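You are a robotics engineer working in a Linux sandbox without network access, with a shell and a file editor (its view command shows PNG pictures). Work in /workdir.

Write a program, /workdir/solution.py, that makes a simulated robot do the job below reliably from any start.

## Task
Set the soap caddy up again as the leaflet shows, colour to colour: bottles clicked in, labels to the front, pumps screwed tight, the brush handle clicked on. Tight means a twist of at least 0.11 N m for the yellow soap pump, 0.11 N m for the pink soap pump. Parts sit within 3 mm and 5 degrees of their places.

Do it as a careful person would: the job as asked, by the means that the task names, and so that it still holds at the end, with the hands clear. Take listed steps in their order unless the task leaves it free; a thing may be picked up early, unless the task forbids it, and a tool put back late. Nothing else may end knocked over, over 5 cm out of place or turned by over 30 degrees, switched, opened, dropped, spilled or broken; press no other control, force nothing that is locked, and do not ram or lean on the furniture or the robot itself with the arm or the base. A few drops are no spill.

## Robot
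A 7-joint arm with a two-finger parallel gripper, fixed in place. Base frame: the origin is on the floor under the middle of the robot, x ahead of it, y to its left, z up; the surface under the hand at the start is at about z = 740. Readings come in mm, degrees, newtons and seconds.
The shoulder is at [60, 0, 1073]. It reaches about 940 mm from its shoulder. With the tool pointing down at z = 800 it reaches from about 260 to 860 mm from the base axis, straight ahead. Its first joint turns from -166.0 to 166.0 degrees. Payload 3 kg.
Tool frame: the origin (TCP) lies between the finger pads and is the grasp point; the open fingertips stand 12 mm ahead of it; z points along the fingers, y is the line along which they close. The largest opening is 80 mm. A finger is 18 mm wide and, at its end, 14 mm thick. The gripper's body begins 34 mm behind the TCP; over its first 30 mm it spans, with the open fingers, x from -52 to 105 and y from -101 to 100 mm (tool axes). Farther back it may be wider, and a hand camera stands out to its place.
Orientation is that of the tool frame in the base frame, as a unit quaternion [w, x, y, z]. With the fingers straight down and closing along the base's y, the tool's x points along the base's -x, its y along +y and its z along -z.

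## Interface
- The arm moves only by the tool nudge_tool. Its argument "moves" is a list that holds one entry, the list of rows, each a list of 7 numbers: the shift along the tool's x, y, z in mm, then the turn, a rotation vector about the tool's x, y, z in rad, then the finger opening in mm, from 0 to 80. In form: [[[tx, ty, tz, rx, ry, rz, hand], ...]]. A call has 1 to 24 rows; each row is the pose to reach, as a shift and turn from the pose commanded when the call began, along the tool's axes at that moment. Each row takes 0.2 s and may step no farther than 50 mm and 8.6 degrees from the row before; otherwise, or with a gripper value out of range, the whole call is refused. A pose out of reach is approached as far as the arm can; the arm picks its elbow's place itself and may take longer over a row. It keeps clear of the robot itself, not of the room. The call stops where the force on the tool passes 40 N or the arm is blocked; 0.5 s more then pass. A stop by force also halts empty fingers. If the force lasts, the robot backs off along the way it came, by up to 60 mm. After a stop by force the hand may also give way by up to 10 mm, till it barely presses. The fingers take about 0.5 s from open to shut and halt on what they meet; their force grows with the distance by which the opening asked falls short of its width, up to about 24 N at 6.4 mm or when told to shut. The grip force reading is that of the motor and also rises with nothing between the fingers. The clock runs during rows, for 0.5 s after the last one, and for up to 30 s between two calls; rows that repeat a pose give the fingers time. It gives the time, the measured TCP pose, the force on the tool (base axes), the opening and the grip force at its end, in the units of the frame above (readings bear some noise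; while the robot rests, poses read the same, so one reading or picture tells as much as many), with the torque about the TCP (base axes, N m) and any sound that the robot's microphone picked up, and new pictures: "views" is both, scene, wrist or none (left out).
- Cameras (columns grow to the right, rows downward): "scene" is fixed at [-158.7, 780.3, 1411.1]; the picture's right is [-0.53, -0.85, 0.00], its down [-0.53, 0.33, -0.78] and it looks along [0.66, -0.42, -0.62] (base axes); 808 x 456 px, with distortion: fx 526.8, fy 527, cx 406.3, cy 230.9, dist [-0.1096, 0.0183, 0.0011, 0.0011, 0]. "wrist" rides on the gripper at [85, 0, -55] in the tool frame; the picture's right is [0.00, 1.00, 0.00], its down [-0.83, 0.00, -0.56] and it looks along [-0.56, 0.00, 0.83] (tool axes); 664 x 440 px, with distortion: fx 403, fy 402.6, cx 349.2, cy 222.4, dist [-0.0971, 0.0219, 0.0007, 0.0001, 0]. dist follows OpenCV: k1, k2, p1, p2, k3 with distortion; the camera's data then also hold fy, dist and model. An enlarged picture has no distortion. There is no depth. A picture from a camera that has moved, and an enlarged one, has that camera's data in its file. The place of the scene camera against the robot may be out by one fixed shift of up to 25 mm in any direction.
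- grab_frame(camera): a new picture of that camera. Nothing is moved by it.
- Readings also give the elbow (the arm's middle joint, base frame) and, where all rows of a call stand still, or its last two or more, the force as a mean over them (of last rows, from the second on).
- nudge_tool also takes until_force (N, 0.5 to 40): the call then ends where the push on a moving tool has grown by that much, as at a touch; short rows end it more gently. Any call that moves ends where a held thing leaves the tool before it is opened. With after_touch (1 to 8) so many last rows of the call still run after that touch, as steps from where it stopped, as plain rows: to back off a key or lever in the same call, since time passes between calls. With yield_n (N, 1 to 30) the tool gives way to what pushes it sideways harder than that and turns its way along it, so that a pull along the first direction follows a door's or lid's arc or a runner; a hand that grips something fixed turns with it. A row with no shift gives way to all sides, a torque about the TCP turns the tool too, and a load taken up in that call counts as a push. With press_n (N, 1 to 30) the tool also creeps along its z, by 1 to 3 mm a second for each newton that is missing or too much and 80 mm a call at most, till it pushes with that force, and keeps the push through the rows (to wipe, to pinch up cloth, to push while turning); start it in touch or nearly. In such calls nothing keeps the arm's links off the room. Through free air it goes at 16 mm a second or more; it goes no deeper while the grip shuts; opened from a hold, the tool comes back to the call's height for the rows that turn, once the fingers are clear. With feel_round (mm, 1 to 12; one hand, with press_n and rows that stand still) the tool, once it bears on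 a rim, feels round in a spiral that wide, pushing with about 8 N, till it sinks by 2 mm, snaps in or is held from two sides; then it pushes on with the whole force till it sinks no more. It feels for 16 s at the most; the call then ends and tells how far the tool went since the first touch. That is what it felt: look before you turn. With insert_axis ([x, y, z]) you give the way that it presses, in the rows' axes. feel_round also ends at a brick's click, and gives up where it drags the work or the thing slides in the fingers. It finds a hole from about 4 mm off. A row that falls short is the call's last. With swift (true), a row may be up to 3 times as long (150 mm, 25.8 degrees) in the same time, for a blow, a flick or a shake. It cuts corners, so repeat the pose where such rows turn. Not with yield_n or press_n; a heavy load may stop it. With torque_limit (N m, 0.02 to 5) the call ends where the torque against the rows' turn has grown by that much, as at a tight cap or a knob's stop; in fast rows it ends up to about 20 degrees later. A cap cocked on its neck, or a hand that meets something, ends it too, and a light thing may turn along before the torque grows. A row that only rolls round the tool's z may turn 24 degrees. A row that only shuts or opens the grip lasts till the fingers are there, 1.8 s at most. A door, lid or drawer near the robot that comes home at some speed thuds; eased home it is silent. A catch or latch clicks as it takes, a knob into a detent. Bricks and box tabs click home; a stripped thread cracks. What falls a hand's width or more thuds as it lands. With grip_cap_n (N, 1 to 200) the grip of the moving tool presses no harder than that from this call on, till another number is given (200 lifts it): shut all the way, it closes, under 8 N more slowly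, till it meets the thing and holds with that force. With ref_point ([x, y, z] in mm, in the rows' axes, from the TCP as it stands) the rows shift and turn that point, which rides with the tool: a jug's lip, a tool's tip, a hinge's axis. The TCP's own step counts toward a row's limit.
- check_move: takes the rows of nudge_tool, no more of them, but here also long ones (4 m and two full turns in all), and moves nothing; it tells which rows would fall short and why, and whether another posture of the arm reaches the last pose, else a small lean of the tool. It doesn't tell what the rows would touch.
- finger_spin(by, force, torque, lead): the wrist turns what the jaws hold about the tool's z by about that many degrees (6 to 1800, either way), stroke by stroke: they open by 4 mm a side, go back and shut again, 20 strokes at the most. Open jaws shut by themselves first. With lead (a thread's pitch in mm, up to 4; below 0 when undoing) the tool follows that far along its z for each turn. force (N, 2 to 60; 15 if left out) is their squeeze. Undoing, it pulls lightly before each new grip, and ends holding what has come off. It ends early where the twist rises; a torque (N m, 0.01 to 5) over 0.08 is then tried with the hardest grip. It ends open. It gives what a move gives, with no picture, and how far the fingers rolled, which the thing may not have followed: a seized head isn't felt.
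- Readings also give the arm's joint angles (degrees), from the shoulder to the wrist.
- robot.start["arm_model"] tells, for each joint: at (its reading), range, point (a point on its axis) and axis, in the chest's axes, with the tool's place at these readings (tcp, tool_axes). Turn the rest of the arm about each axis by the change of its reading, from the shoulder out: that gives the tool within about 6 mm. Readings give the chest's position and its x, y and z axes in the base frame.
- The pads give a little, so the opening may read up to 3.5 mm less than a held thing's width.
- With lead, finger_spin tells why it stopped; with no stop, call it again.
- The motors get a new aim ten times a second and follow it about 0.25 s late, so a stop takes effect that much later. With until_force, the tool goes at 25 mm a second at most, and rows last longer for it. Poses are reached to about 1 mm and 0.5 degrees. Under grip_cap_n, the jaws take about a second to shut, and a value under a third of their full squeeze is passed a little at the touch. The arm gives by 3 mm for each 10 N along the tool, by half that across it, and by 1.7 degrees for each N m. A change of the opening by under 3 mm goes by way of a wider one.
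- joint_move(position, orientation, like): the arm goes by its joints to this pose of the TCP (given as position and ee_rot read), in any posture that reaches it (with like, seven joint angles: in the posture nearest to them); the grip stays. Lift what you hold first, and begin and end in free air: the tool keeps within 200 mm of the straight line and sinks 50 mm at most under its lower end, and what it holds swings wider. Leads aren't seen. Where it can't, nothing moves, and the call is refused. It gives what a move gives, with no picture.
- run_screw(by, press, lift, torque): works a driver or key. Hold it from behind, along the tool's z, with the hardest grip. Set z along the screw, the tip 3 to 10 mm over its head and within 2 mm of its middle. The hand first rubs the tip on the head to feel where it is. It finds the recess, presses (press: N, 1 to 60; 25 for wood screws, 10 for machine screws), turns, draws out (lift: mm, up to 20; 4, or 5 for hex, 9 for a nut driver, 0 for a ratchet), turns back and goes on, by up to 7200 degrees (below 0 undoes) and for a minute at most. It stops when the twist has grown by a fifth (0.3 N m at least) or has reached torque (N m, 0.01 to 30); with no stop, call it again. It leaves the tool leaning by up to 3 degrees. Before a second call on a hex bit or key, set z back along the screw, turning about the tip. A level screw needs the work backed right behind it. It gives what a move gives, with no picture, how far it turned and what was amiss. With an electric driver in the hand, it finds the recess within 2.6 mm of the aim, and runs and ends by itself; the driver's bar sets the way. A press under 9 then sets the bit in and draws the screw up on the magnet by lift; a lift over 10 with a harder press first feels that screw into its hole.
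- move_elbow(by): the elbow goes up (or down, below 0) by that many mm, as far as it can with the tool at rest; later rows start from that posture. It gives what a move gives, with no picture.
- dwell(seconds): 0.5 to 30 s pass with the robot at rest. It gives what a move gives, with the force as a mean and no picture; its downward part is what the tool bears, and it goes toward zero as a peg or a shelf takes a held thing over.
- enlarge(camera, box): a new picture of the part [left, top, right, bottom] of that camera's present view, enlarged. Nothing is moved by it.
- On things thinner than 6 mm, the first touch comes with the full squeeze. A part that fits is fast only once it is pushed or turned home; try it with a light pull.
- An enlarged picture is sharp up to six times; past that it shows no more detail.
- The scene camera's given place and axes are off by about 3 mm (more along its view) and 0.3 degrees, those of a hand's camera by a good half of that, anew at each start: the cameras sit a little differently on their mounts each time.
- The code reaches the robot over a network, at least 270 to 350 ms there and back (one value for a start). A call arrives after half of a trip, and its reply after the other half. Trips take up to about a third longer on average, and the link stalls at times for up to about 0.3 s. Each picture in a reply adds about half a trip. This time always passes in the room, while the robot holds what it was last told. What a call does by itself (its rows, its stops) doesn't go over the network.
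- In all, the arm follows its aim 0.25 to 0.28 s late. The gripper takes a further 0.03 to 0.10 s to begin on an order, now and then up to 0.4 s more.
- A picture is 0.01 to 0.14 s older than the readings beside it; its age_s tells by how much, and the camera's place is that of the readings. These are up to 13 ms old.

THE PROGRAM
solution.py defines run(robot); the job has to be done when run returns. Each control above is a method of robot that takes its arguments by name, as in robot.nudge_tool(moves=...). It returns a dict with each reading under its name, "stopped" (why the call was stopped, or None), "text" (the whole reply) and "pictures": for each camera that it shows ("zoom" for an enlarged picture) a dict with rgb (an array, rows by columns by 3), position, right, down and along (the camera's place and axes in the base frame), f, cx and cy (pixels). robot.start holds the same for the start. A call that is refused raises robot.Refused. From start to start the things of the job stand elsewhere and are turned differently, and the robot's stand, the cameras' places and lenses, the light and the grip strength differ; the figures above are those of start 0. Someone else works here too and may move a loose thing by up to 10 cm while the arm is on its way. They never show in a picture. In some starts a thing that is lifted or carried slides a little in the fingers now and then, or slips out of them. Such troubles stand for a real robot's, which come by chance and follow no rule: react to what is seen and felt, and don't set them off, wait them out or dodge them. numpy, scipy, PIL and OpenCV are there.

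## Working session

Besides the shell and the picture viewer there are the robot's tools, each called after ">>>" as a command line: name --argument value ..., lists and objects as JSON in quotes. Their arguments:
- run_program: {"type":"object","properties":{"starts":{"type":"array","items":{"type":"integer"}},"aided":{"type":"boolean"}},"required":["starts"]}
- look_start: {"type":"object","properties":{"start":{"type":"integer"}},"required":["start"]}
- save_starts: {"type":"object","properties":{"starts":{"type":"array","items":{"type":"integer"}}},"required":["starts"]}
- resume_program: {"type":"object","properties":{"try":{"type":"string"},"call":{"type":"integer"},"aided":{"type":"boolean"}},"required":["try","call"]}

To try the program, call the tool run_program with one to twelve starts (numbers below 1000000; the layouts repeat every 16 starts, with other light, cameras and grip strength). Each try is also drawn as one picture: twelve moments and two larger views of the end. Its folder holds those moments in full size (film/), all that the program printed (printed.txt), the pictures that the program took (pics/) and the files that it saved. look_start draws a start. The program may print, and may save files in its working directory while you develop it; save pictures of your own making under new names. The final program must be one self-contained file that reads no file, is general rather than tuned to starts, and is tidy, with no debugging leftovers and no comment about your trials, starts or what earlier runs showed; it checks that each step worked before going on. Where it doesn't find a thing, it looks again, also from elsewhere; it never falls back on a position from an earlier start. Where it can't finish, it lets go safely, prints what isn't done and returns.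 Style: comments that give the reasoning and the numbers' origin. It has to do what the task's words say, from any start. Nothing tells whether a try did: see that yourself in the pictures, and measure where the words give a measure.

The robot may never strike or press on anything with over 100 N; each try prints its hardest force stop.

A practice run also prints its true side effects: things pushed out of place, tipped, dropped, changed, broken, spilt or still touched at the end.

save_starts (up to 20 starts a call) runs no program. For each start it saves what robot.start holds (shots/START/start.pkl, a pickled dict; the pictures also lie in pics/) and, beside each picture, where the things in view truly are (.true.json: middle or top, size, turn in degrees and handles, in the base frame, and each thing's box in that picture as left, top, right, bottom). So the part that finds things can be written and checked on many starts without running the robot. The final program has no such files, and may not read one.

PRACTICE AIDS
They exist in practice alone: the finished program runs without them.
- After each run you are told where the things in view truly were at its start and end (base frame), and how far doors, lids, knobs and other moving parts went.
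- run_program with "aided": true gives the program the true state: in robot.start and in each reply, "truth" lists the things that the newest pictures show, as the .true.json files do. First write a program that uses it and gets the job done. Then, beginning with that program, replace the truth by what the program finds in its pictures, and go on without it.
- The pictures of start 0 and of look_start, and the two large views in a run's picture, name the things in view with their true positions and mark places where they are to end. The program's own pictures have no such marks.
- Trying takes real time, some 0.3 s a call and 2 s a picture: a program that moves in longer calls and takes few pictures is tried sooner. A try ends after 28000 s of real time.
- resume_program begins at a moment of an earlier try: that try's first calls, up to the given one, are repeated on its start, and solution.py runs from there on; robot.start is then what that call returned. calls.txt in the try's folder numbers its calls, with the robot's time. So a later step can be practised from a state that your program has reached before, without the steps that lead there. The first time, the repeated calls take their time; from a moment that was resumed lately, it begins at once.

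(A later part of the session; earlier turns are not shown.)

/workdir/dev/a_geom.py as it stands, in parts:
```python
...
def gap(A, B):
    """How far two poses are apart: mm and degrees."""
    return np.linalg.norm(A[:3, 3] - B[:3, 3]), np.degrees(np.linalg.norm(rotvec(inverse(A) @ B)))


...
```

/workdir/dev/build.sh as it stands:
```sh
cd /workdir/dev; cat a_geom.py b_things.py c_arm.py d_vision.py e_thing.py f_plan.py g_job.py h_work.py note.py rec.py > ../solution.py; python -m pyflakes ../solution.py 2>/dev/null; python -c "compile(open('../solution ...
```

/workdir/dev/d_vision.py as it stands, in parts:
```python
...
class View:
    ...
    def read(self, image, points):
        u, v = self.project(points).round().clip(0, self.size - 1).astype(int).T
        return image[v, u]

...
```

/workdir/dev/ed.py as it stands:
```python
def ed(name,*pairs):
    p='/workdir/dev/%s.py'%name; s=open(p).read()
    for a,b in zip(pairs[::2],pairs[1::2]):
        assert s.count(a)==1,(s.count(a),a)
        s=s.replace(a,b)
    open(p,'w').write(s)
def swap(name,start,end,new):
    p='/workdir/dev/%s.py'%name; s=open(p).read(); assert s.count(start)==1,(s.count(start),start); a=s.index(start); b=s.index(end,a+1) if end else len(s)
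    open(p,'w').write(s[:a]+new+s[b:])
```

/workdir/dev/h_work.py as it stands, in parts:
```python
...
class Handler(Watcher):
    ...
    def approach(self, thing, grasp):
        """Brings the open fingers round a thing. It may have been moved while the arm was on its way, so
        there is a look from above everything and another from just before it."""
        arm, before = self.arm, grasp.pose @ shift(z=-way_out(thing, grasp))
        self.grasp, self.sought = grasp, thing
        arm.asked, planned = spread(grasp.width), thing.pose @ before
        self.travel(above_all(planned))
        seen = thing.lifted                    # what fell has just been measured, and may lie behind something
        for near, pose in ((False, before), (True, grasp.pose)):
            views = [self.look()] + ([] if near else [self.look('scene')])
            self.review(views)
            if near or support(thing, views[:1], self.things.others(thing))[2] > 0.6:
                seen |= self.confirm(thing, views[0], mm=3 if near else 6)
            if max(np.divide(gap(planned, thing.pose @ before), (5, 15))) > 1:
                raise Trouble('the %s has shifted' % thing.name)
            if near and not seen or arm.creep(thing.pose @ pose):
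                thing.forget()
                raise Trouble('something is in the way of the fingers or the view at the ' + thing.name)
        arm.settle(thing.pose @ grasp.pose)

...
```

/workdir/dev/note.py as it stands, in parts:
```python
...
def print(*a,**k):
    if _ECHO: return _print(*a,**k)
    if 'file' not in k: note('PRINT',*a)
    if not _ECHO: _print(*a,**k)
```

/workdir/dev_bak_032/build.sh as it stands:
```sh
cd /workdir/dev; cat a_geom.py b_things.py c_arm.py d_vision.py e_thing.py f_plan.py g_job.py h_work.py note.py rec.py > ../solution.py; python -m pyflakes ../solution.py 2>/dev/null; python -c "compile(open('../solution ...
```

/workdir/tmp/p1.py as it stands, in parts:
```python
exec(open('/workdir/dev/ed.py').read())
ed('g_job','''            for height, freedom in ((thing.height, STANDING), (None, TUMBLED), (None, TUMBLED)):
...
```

>>> run_program --starts '[246,247,248,249,250,251,252,253,254,255,256,257]' --aided true

```text
start 246: the program ran to its end; ended at 1780 s after 812 calls; force stops 0; side effects: none; picture: runs/054_start246/film.png
truly, at the start (base frame, mm): soap caddy middle [560.0, 293.0, 760.0], turned 60.0 degrees; sponge rack middle [449.0, 567.0, 763.0], turned 118.0 degrees; scouring sponge middle [631.0, 57.0, 768.0], turned 130.0 degrees; brush head middle [404.0, 352.0, 763.0], turned 95.0 degrees; dish soap bottle middle [226.0, 604.0, 796.0], turned -55.0 degrees; yellow soap pump middle [683.0, 103.0, 811.0], turned -34.0 degrees; hand soap bottle middle [327.0, 536.0, 796.0], turned -10.0 degrees; pink soap pump middle [728.0, 73.0, 811.0], turned -34.0 degrees; brush handle middle [779.0, 50.0, 806.0], turned -34.0 degrees; drying stand middle [734.0, 81.0, 781.0], turned -34.0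 degrees
truly, at the end (base frame, mm): soap caddy middle [561.0, 293.0, 760.0], turned 60.0 degrees; sponge rack middle [546.0, 266.0, 777.0], turned 60.0 degrees; scouring sponge middle [546.0, 267.0, 786.0], turned 60.0 degrees; brush head middle [586.0, 336.0, 777.0], turned 87.0 degrees; dish soap bottle middle [504.0, 195.0, 810.0], turned 60.0 degrees; yellow soap pump middle [513.0, 190.0, 841.0], turned 62.0 degrees; hand soap bottle middle [617.0, 391.0, 810.0], turned 62.0 degrees; pink soap pump middle [626.0, 386.0, 841.0], turned 61.0 degrees; brush handle middle [586.0, 336.0, 848.0], turned 2.0 degrees; drying stand middle [734.0, 81.0, 781.0], turned -34.0 degrees
yellow pump facing the front: the spout is -3 degrees off
pink pump facing the front: the spout is -3 degrees off
The caddy is set up.
calls 812 cpu 202

start 247: the program ran to its end; ended at 1280 s after 569 calls; force stops 0; side effects: none; picture: runs/054_start247/film.png
truly, at the start (base frame, mm): soap caddy middle [530.0, 301.0, 760.0], turned -26.0 degrees; sponge rack middle [501.0, 105.0, 763.0], turned -28.0 degrees; scouring sponge middle [846.0, 161.0, 768.0], turned -171.0 degrees; brush head middle [364.0, 602.0, 763.0], turned 0.0 degrees; dish soap bottle middle [286.0, 427.0, 796.0], turned -6.0 degrees; yellow soap pump middle [573.0, 134.0, 772.0], turned 84.0 degrees; hand soap bottle middle [401.0, 480.0, 796.0], turned 79.0 degrees; pink soap pump middle [733.0, 20.0, 811.0], turned -26.0 degrees; brush handle middle [787.0, 5.0, 806.0], turned -26.0 degrees; drying stand middle [737.0, 29.0, 781.0], turned -26.0 degrees
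truly, at the end (base frame, mm): soap caddy middle [531.0, 301.0, 760.0], turned -26.0 degrees; sponge rack middle [502.0, 316.0, 777.0], turned -26.0 degrees; scouring sponge middle [503.0, 316.0, 786.0], turned -26.0 degrees; brush head middle [575.0, 279.0, 777.0], turned -15.0 degrees; dish soap bottle middle [429.0, 351.0, 810.0], turned -28.0 degrees; yellow soap pump middle [425.0, 342.0, 841.0], turned -27.0 degrees; hand soap bottle middle [632.0, 251.0, 810.0], turned -25.0 degrees; pink soap pump middle [628.0, 242.0, 841.0], turned -26.0 degrees; brush handle middle [575.0, 279.0, 848.0], turned 7.0 degrees; leaflet middle [710.0, 525.0, 873.0], turned -43.0 degrees
yellow pump on its bottle: the thing slipped out of the fingers
The caddy is set up.
calls 569 cpu 303

start 248: the program ran to its end; ended at 985 s after 441 calls; force stops 0; side effects: none; picture: runs/054_start248/film.png
truly, at the start (base frame, mm): soap caddy middle [536.0, 285.0, 760.0], turned -42.0 degrees; sponge rack middle [431.0, 622.0, 763.0], turned -3.0 degrees; scouring sponge middle [325.0, 257.0, 768.0], turned -95.0 degrees; brush head middle [590.0, 389.0, 763.0], turned 98.0 degrees; dish soap bottle middle [215.0, 566.0, 796.0], turned 164.0 degrees; yellow soap pump middle [762.0, 212.0, 811.0], turned -71.0 degrees; hand soap bottle middle [272.0, 412.0, 796.0], turned -113.0 degrees; pink soap pump middle [780.0, 160.0, 811.0], turned -71.0 degrees; brush handle middle [808.0, 112.0, 806.0], turned -71.0 degrees; drying stand middle [790.0, 164.0, 781.0], turned -71.0 degrees
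truly, at the end (base frame, mm): soap caddy middle [536.0, 285.0, 760.0], turned -42.0 degrees; sponge rack middle [513.0, 305.0, 777.0], turned -42.0 degrees; scouring sponge middle [512.0, 306.0, 786.0], turned -42.0 degrees; brush head middle [574.0, 250.0, 777.0], turned 68.0 degrees; dish soap bottle middle [453.0, 361.0, 810.0], turned -43.0 degrees; yellow soap pump middle [446.0, 353.0, 841.0], turned -43.0 degrees; hand soap bottle middle [620.0, 209.0, 810.0], turned -42.0 degrees; pink soap pump middle [613.0, 201.0, 841.0], turned -41.0 degrees; brush handle middle [574.0, 250.0, 848.0], turned -57.0 degrees; drying stand middle [790.0, 164.0, 781.0], turned -71.0 degrees; leaflet middle [805.0, 451.0, 873.0], turned -49.0 degrees
The caddy is set up.
calls 441 cpu 142

start 249: the program ran to its end; ended at 1080 s after 474 calls; force stops 0; side effects: none; picture: runs/054_start249/film.png
truly, at the start (base frame, mm): soap caddy middle [607.0, 467.0, 760.0], turned -35.0 degrees; sponge rack middle [367.0, 482.0, 763.0], turned 149.0 degrees; scouring sponge middle [541.0, 241.0, 768.0], turned 29.0 degrees; brush head middle [322.0, 582.0, 763.0], turned 85.0 degrees; dish soap bottle middle [368.0, 718.0, 796.0], turned 61.0 degrees; yellow soap pump middle [788.0, 266.0, 811.0], turned -26.0 degrees; hand soap bottle middle [403.0, 629.0, 796.0], turned -111.0 degrees; pink soap pump middle [837.0, 242.0, 811.0], turned -26.0 degrees; brush handle middle [891.0, 227.0, 806.0], turned -26.0 degrees
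truly, at the end (base frame, mm): soap caddy middle [607.0, 467.0, 760.0], turned -35.0 degrees; sponge rack middle [581.0, 486.0, 777.0], turned 145.0 degrees; scouring sponge middle [580.0, 486.0, 786.0], turned -35.0 degrees; brush head middle [647.0, 439.0, 777.0], turned -8.0 degrees; dish soap bottle middle [514.0, 532.0, 810.0], turned -37.0 degrees; yellow soap pump middle [508.0, 524.0, 841.0], turned -35.0 degrees; hand soap bottle middle [699.0, 403.0, 810.0], turned -37.0 degrees; pink soap pump middle [693.0, 395.0, 841.0], turned -38.0 degrees; brush handle middle [647.0, 439.0, 848.0], turned -21.0 degrees; leaflet middle [728.0, 705.0, 873.0], turned -58.0 degrees
The caddy is set up.
calls 474 cpu 166

start 250: the program ran to its end; ended at 1052 s after 477 calls; force stops 0; side effects: none; picture: runs/054_start250/film.png
truly, at the start (base frame, mm): soap caddy middle [539.0, 383.0, 760.0], turned -160.0 degrees; sponge rack middle [237.0, 569.0, 763.0], turned -121.0 degrees; scouring sponge middle [475.0, 140.0, 768.0], turned -40.0 degrees; brush head middle [279.0, 351.0, 763.0], turned -29.0 degrees; dish soap bottle middle [264.0, 755.0, 796.0], turned -64.0 degrees; yellow soap pump middle [618.0, 202.0, 811.0], turned -71.0 degrees; hand soap bottle middle [378.0, 500.0, 796.0], turned -179.0 degrees; pink soap pump middle [635.0, 150.0, 811.0], turned -71.0 degrees; brush handle middle [662.0, 101.0, 806.0], turned -71.0 degrees; drying stand middle [645.0, 153.0, 781.0], turned -71.0 degrees
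truly, at the end (base frame, mm): soap caddy middle [537.0, 382.0, 760.0], turned -160.0 degrees; sponge rack middle [566.0, 393.0, 777.0], turned -160.0 degrees; scouring sponge middle [566.0, 393.0, 786.0], turned -160.0 degrees; brush head middle [491.0, 364.0, 777.0], turned -44.0 degrees; dish soap bottle middle [643.0, 421.0, 810.0], turned -160.0 degrees; yellow soap pump middle [640.0, 431.0, 841.0], turned -160.0 degrees; hand soap bottle middle [431.0, 343.0, 810.0], turned -158.0 degrees; pink soap pump middle [428.0, 352.0, 841.0], turned -160.0 degrees; brush handle middle [491.0, 364.0, 848.0], turned -41.0 degrees; leaflet middle [671.0, 656.0, 873.0], turned -44.0 degrees; drying stand middle [645.0, 153.0, 781.0], turned -71.0 degrees
brush head in place: the brush head is not where it was
The caddy is set up.
calls 477 cpu 167

start 251: the program ran to its end; ended at 1406 s after 615 calls; force stops 0; side effects: none; picture: runs/054_start251/film.png
truly, at the start (base frame, mm): soap caddy middle [606.0, 410.0, 760.0], turned -37.0 degrees; sponge rack middle [209.0, 587.0, 763.0], turned 171.0 degrees; scouring sponge middle [599.0, 253.0, 768.0], turned -52.0 degrees; brush head middle [396.0, 442.0, 763.0], turned 102.0 degrees; dish soap bottle middle [407.0, 780.0, 796.0], turned 77.0 degrees; yellow soap pump middle [728.0, 149.0, 811.0], turned -57.0 degrees; hand soap bottle middle [507.0, 622.0, 796.0], turned 96.0 degrees; pink soap pump middle [758.0, 102.0, 811.0], turned -57.0 degrees; brush handle middle [796.0, 62.0, 806.0], turned -57.0 degrees
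truly, at the end (base frame, mm): soap caddy middle [606.0, 410.0, 760.0], turned -37.0 degrees; sponge rack middle [581.0, 428.0, 777.0], turned 143.0 degrees; scouring sponge middle [581.0, 427.0, 786.0], turned -36.0 degrees; brush head middle [645.0, 380.0, 777.0], turned 89.0 degrees; dish soap bottle middle [516.0, 478.0, 810.0], turned -38.0 degrees; yellow soap pump middle [510.0, 470.0, 841.0], turned -38.0 degrees; hand soap bottle middle [697.0, 342.0, 810.0], turned -38.0 degrees; pink soap pump middle [691.0, 334.0, 841.0], turned -37.0 degrees; brush handle middle [645.0, 380.0, 848.0], turned -34.0 degrees; leaflet middle [816.0, 575.0, 873.0], turned -36.0 degrees
pink pump facing the front: the spout is -3 degrees off
The caddy is set up.
calls 615 cpu 177

start 252: the program ran to its end; ended at 1612 s after 747 calls; force stops 0; side effects: none; picture: runs/054_start252/film.png
truly, at the start (base frame, mm): soap caddy middle [556.0, 387.0, 760.0], turned -87.0 degrees; sponge rack middle [289.0, 603.0, 763.0], turned 130.0 degrees; scouring sponge middle [459.0, 211.0, 768.0], turned -76.0 degrees; brush head middle [235.0, 478.0, 763.0], turned 141.0 degrees; dish soap bottle middle [390.0, 778.0, 796.0], turned -171.0 degrees; yellow soap pump middle [729.0, 265.0, 811.0], turned -42.0 degrees; hand soap bottle middle [409.0, 541.0, 796.0], turned -51.0 degrees; pink soap pump middle [770.0, 228.0, 811.0], turned -42.0 degrees; brush handle middle [818.0, 199.0, 806.0], turned -42.0 degrees; leaflet middle [687.0, 663.0, 873.0], turned -42.0 degrees
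truly, at the end (base frame, mm): soap caddy middle [556.0, 387.0, 760.0], turned -87.0 degrees; sponge rack middle [555.0, 418.0, 777.0], turned 94.0 degrees; scouring sponge middle [555.0, 416.0, 786.0], turned -86.0 degrees; brush head middle [560.0, 338.0, 777.0], turned 108.0 degrees; dish soap bottle middle [549.0, 500.0, 810.0], turned -88.0 degrees; yellow soap pump middle [539.0, 499.0, 841.0], turned -85.0 degrees; hand soap bottle middle [563.0, 274.0, 810.0], turned -88.0 degrees; pink soap pump middle [553.0, 274.0, 841.0], turned -87.0 degrees; brush handle middle [560.0, 338.0, 848.0], turned -25.0 degrees; drying stand middle [777.0, 236.0, 781.0], turned -42.0 degrees; leaflet middle [687.0, 663.0, 873.0], turned -42.0 degrees
yellow bottle clicked in place: the yellow bottle has shifted
yellow bottle clicked in place: the yellow bottle has shifted
yellow bottle clicked in place: the yellow bottle has shifted
yellow bottle clicked in place: the yellow bottle has shifted
pink pump facing the front: the spout is -3 degrees off
The caddy is set up.
calls 747 cpu 200

start 253: the program ran to its end; ended at 1351 s after 619 calls; force stops 0; side effects: none; picture: runs/054_start253/film.png
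truly, at the start (base frame, mm): soap caddy middle [447.0, 355.0, 760.0], turned -139.0 degrees; sponge rack middle [59.0, 546.0, 763.0], turned 66.0 degrees; scouring sponge middle [429.0, 133.0, 768.0], turned -72.0 degrees; brush head middle [119.0, 439.0, 763.0], turned 91.0 degrees; dish soap bottle middle [390.0, 627.0, 796.0], turned -65.0 degrees; yellow soap pump middle [635.0, 320.0, 811.0], turned -72.0 degrees; hand soap bottle middle [438.0, 520.0, 796.0], turned 114.0 degrees; pink soap pump middle [653.0, 267.0, 811.0], turned -72.0 degrees; brush handle middle [680.0, 218.0, 806.0], turned -72.0 degrees; drying stand middle [662.0, 271.0, 781.0], turned -72.0 degrees
truly, at the end (base frame, mm): soap caddy middle [448.0, 355.0, 760.0], turned -139.0 degrees; sponge rack middle [471.0, 375.0, 777.0], turned 41.0 degrees; scouring sponge middle [470.0, 376.0, 786.0], turned -138.0 degrees; brush head middle [410.0, 322.0, 777.0], turned 55.0 degrees; dish soap bottle middle [532.0, 430.0, 810.0], turned -139.0 degrees; yellow soap pump middle [526.0, 437.0, 841.0], turned -139.0 degrees; hand soap bottle middle [363.0, 280.0, 810.0], turned -141.0 degrees; pink soap pump middle [356.0, 288.0, 841.0], turned -139.0 degrees; brush handle middle [410.0, 322.0, 848.0], turned -49.0 degrees; drying stand middle [662.0, 271.0, 781.0], turned -72.0 degrees
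yellow pump facing the front: the spout is -34 degrees off
The caddy is set up.
calls 619 cpu 175

start 254: the program ran to its end; ended at 956 s after 436 calls; force stops 0; side effects: none; picture: runs/054_start254/film.png
truly, at the start (base frame, mm): soap caddy middle [563.0, 352.0, 760.0], turned -34.0 degrees; sponge rack middle [309.0, 403.0, 763.0], turned -153.0 degrees; scouring sponge middle [597.0, 21.0, 768.0], turned -51.0 degrees; brush head middle [449.0, 233.0, 763.0], turned 83.0 degrees; dish soap bottle middle [277.0, 533.0, 796.0], turned -128.0 degrees; yellow soap pump middle [778.0, 254.0, 811.0], turned -73.0 degrees; hand soap bottle middle [422.0, 587.0, 796.0], turned 119.0 degrees; pink soap pump middle [795.0, 201.0, 811.0], turned -73.0 degrees; brush handle middle [821.0, 152.0, 806.0], turned -73.0 degrees
truly, at the end (base frame, mm): soap caddy middle [563.0, 351.0, 760.0], turned -34.0 degrees; sponge rack middle [538.0, 370.0, 777.0], turned 146.0 degrees; scouring sponge middle [538.0, 370.0, 786.0], turned -34.0 degrees; brush head middle [605.0, 323.0, 777.0], turned 88.0 degrees; dish soap bottle middle [470.0, 415.0, 810.0], turned -32.0 degrees; yellow soap pump middle [464.0, 406.0, 841.0], turned -34.0 degrees; hand soap bottle middle [657.0, 288.0, 810.0], turned -36.0 degrees; pink soap pump middle [651.0, 280.0, 841.0], turned -35.0 degrees; brush handle middle [605.0, 323.0, 848.0], turned -64.0 degrees; leaflet middle [666.0, 584.0, 873.0], turned -42.0 degrees
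The caddy is set up.
calls 436 cpu 155

start 255: the program ran to its end; ended at 1005 s after 451 calls; force stops 0; side effects: none; picture: runs/054_start255/film.png
truly, at the start (base frame, mm): soap caddy middle [492.0, 341.0, 760.0], turned -39.0 degrees; sponge rack middle [213.0, 457.0, 763.0], turned -44.0 degrees; scouring sponge middle [608.0, 72.0, 768.0], turned -120.0 degrees; brush head middle [359.0, 263.0, 763.0], turned -164.0 degrees; dish soap bottle middle [313.0, 618.0, 796.0], turned -166.0 degrees; yellow soap pump middle [773.0, 288.0, 811.0], turned -39.0 degrees; hand soap bottle middle [327.0, 507.0, 796.0], turned -30.0 degrees; pink soap pump middle [815.0, 253.0, 811.0], turned -39.0 degrees; brush handle middle [864.0, 226.0, 806.0], turned -39.0 degrees; leaflet middle [612.0, 558.0, 873.0], turned -40.0 degrees; drying stand middle [822.0, 261.0, 781.0], turned -39.0 degrees
truly, at the end (base frame, mm): soap caddy middle [492.0, 340.0, 760.0], turned -39.0 degrees; sponge rack middle [468.0, 359.0, 777.0], turned -39.0 degrees; scouring sponge middle [467.0, 358.0, 786.0], turned -39.0 degrees; brush head middle [531.0, 310.0, 777.0], turned 180.0 degrees; dish soap bottle middle [404.0, 411.0, 810.0], turned -38.0 degrees; yellow soap pump middle [397.0, 403.0, 841.0], turned -38.0 degrees; hand soap bottle middle [579.0, 269.0, 810.0], turned -40.0 degrees; pink soap pump middle [573.0, 261.0, 841.0], turned -40.0 degrees; brush handle middle [531.0, 310.0, 848.0], turned -26.0 degrees; leaflet middle [612.0, 558.0, 873.0], turned -40.0 degrees
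The caddy is set up.
calls 451 cpu 158

start 256: the program ran to its end; ended at 1427 s after 629 calls; force stops 0; side effects: none; picture: runs/054_start256/film.png
truly, at the start (base frame, mm): soap caddy middle [565.0, 379.0, 760.0], turned -144.0 degrees; sponge rack middle [469.0, 534.0, 763.0], turned 162.0 degrees; scouring sponge middle [546.0, 200.0, 768.0], turned -149.0 degrees; brush head middle [332.0, 747.0, 763.0], turned -2.0 degrees; dish soap bottle middle [336.0, 571.0, 796.0], turned 39.0 degrees; yellow soap pump middle [733.0, 341.0, 811.0], turned -70.0 degrees; hand soap bottle middle [404.0, 610.0, 796.0], turned 44.0 degrees; pink soap pump middle [752.0, 289.0, 811.0], turned -70.0 degrees; brush handle middle [781.0, 241.0, 806.0], turned -70.0 degrees
truly, at the end (base frame, mm): soap caddy middle [566.0, 379.0, 760.0], turned -144.0 degrees; sponge rack middle [591.0, 397.0, 777.0], turned -145.0 degrees; scouring sponge middle [592.0, 398.0, 786.0], turned -145.0 degrees; brush head middle [524.0, 351.0, 777.0], turned -35.0 degrees; dish soap bottle middle [658.0, 445.0, 810.0], turned -145.0 degrees; yellow soap pump middle [652.0, 453.0, 841.0], turned -145.0 degrees; hand soap bottle middle [474.0, 313.0, 810.0], turned -145.0 degrees; pink soap pump middle [468.0, 321.0, 841.0], turned -143.0 degrees; brush handle middle [524.0, 351.0, 848.0], turned -53.0 degrees
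pink pump facing the front: the spout is -3 degrees off
The caddy is set up.
calls 629 cpu 169

start 257: the program ran to its end; ended at 1352 s after 613 calls; force stops 0; side effects: none; picture: runs/054_start257/film.png
truly, at the start (base frame, mm): soap caddy middle [495.0, 371.0, 760.0], turned -41.0 degrees; sponge rack middle [302.0, 379.0, 763.0], turned -15.0 degrees; scouring sponge middle [596.0, 45.0, 768.0], turned 133.0 degrees; brush head middle [542.0, 479.0, 763.0], turned 162.0 degrees; dish soap bottle middle [182.0, 681.0, 796.0], turned 8.0 degrees; yellow soap pump middle [719.0, 277.0, 811.0], turned 57.0 degrees; hand soap bottle middle [321.0, 516.0, 796.0], turned 12.0 degrees; pink soap pump middle [778.0, 221.0, 811.0], turned -38.0 degrees; brush handle middle [828.0, 195.0, 806.0], turned -38.0 degrees; drying stand middle [785.0, 229.0, 781.0], turned -38.0 degrees
truly, at the end (base frame, mm): soap caddy middle [495.0, 370.0, 760.0], turned -42.0 degrees; sponge rack middle [472.0, 391.0, 777.0], turned -41.0 degrees; scouring sponge middle [472.0, 390.0, 786.0], turned -41.0 degrees; brush head middle [532.0, 337.0, 777.0], turned 128.0 degrees; dish soap bottle middle [410.0, 445.0, 810.0], turned -43.0 degrees; yellow soap pump middle [404.0, 437.0, 841.0], turned -41.0 degrees; hand soap bottle middle [580.0, 295.0, 810.0], turned -43.0 degrees; pink soap pump middle [573.0, 288.0, 841.0], turned -42.0 degrees; brush handle middle [532.0, 337.0, 848.0], turned -41.0 degrees; leaflet middle [670.0, 569.0, 873.0], turned -48.0 degrees
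pink pump facing the front: the spout is -4 degrees off
The caddy is set up.
calls 613 cpu 169
```

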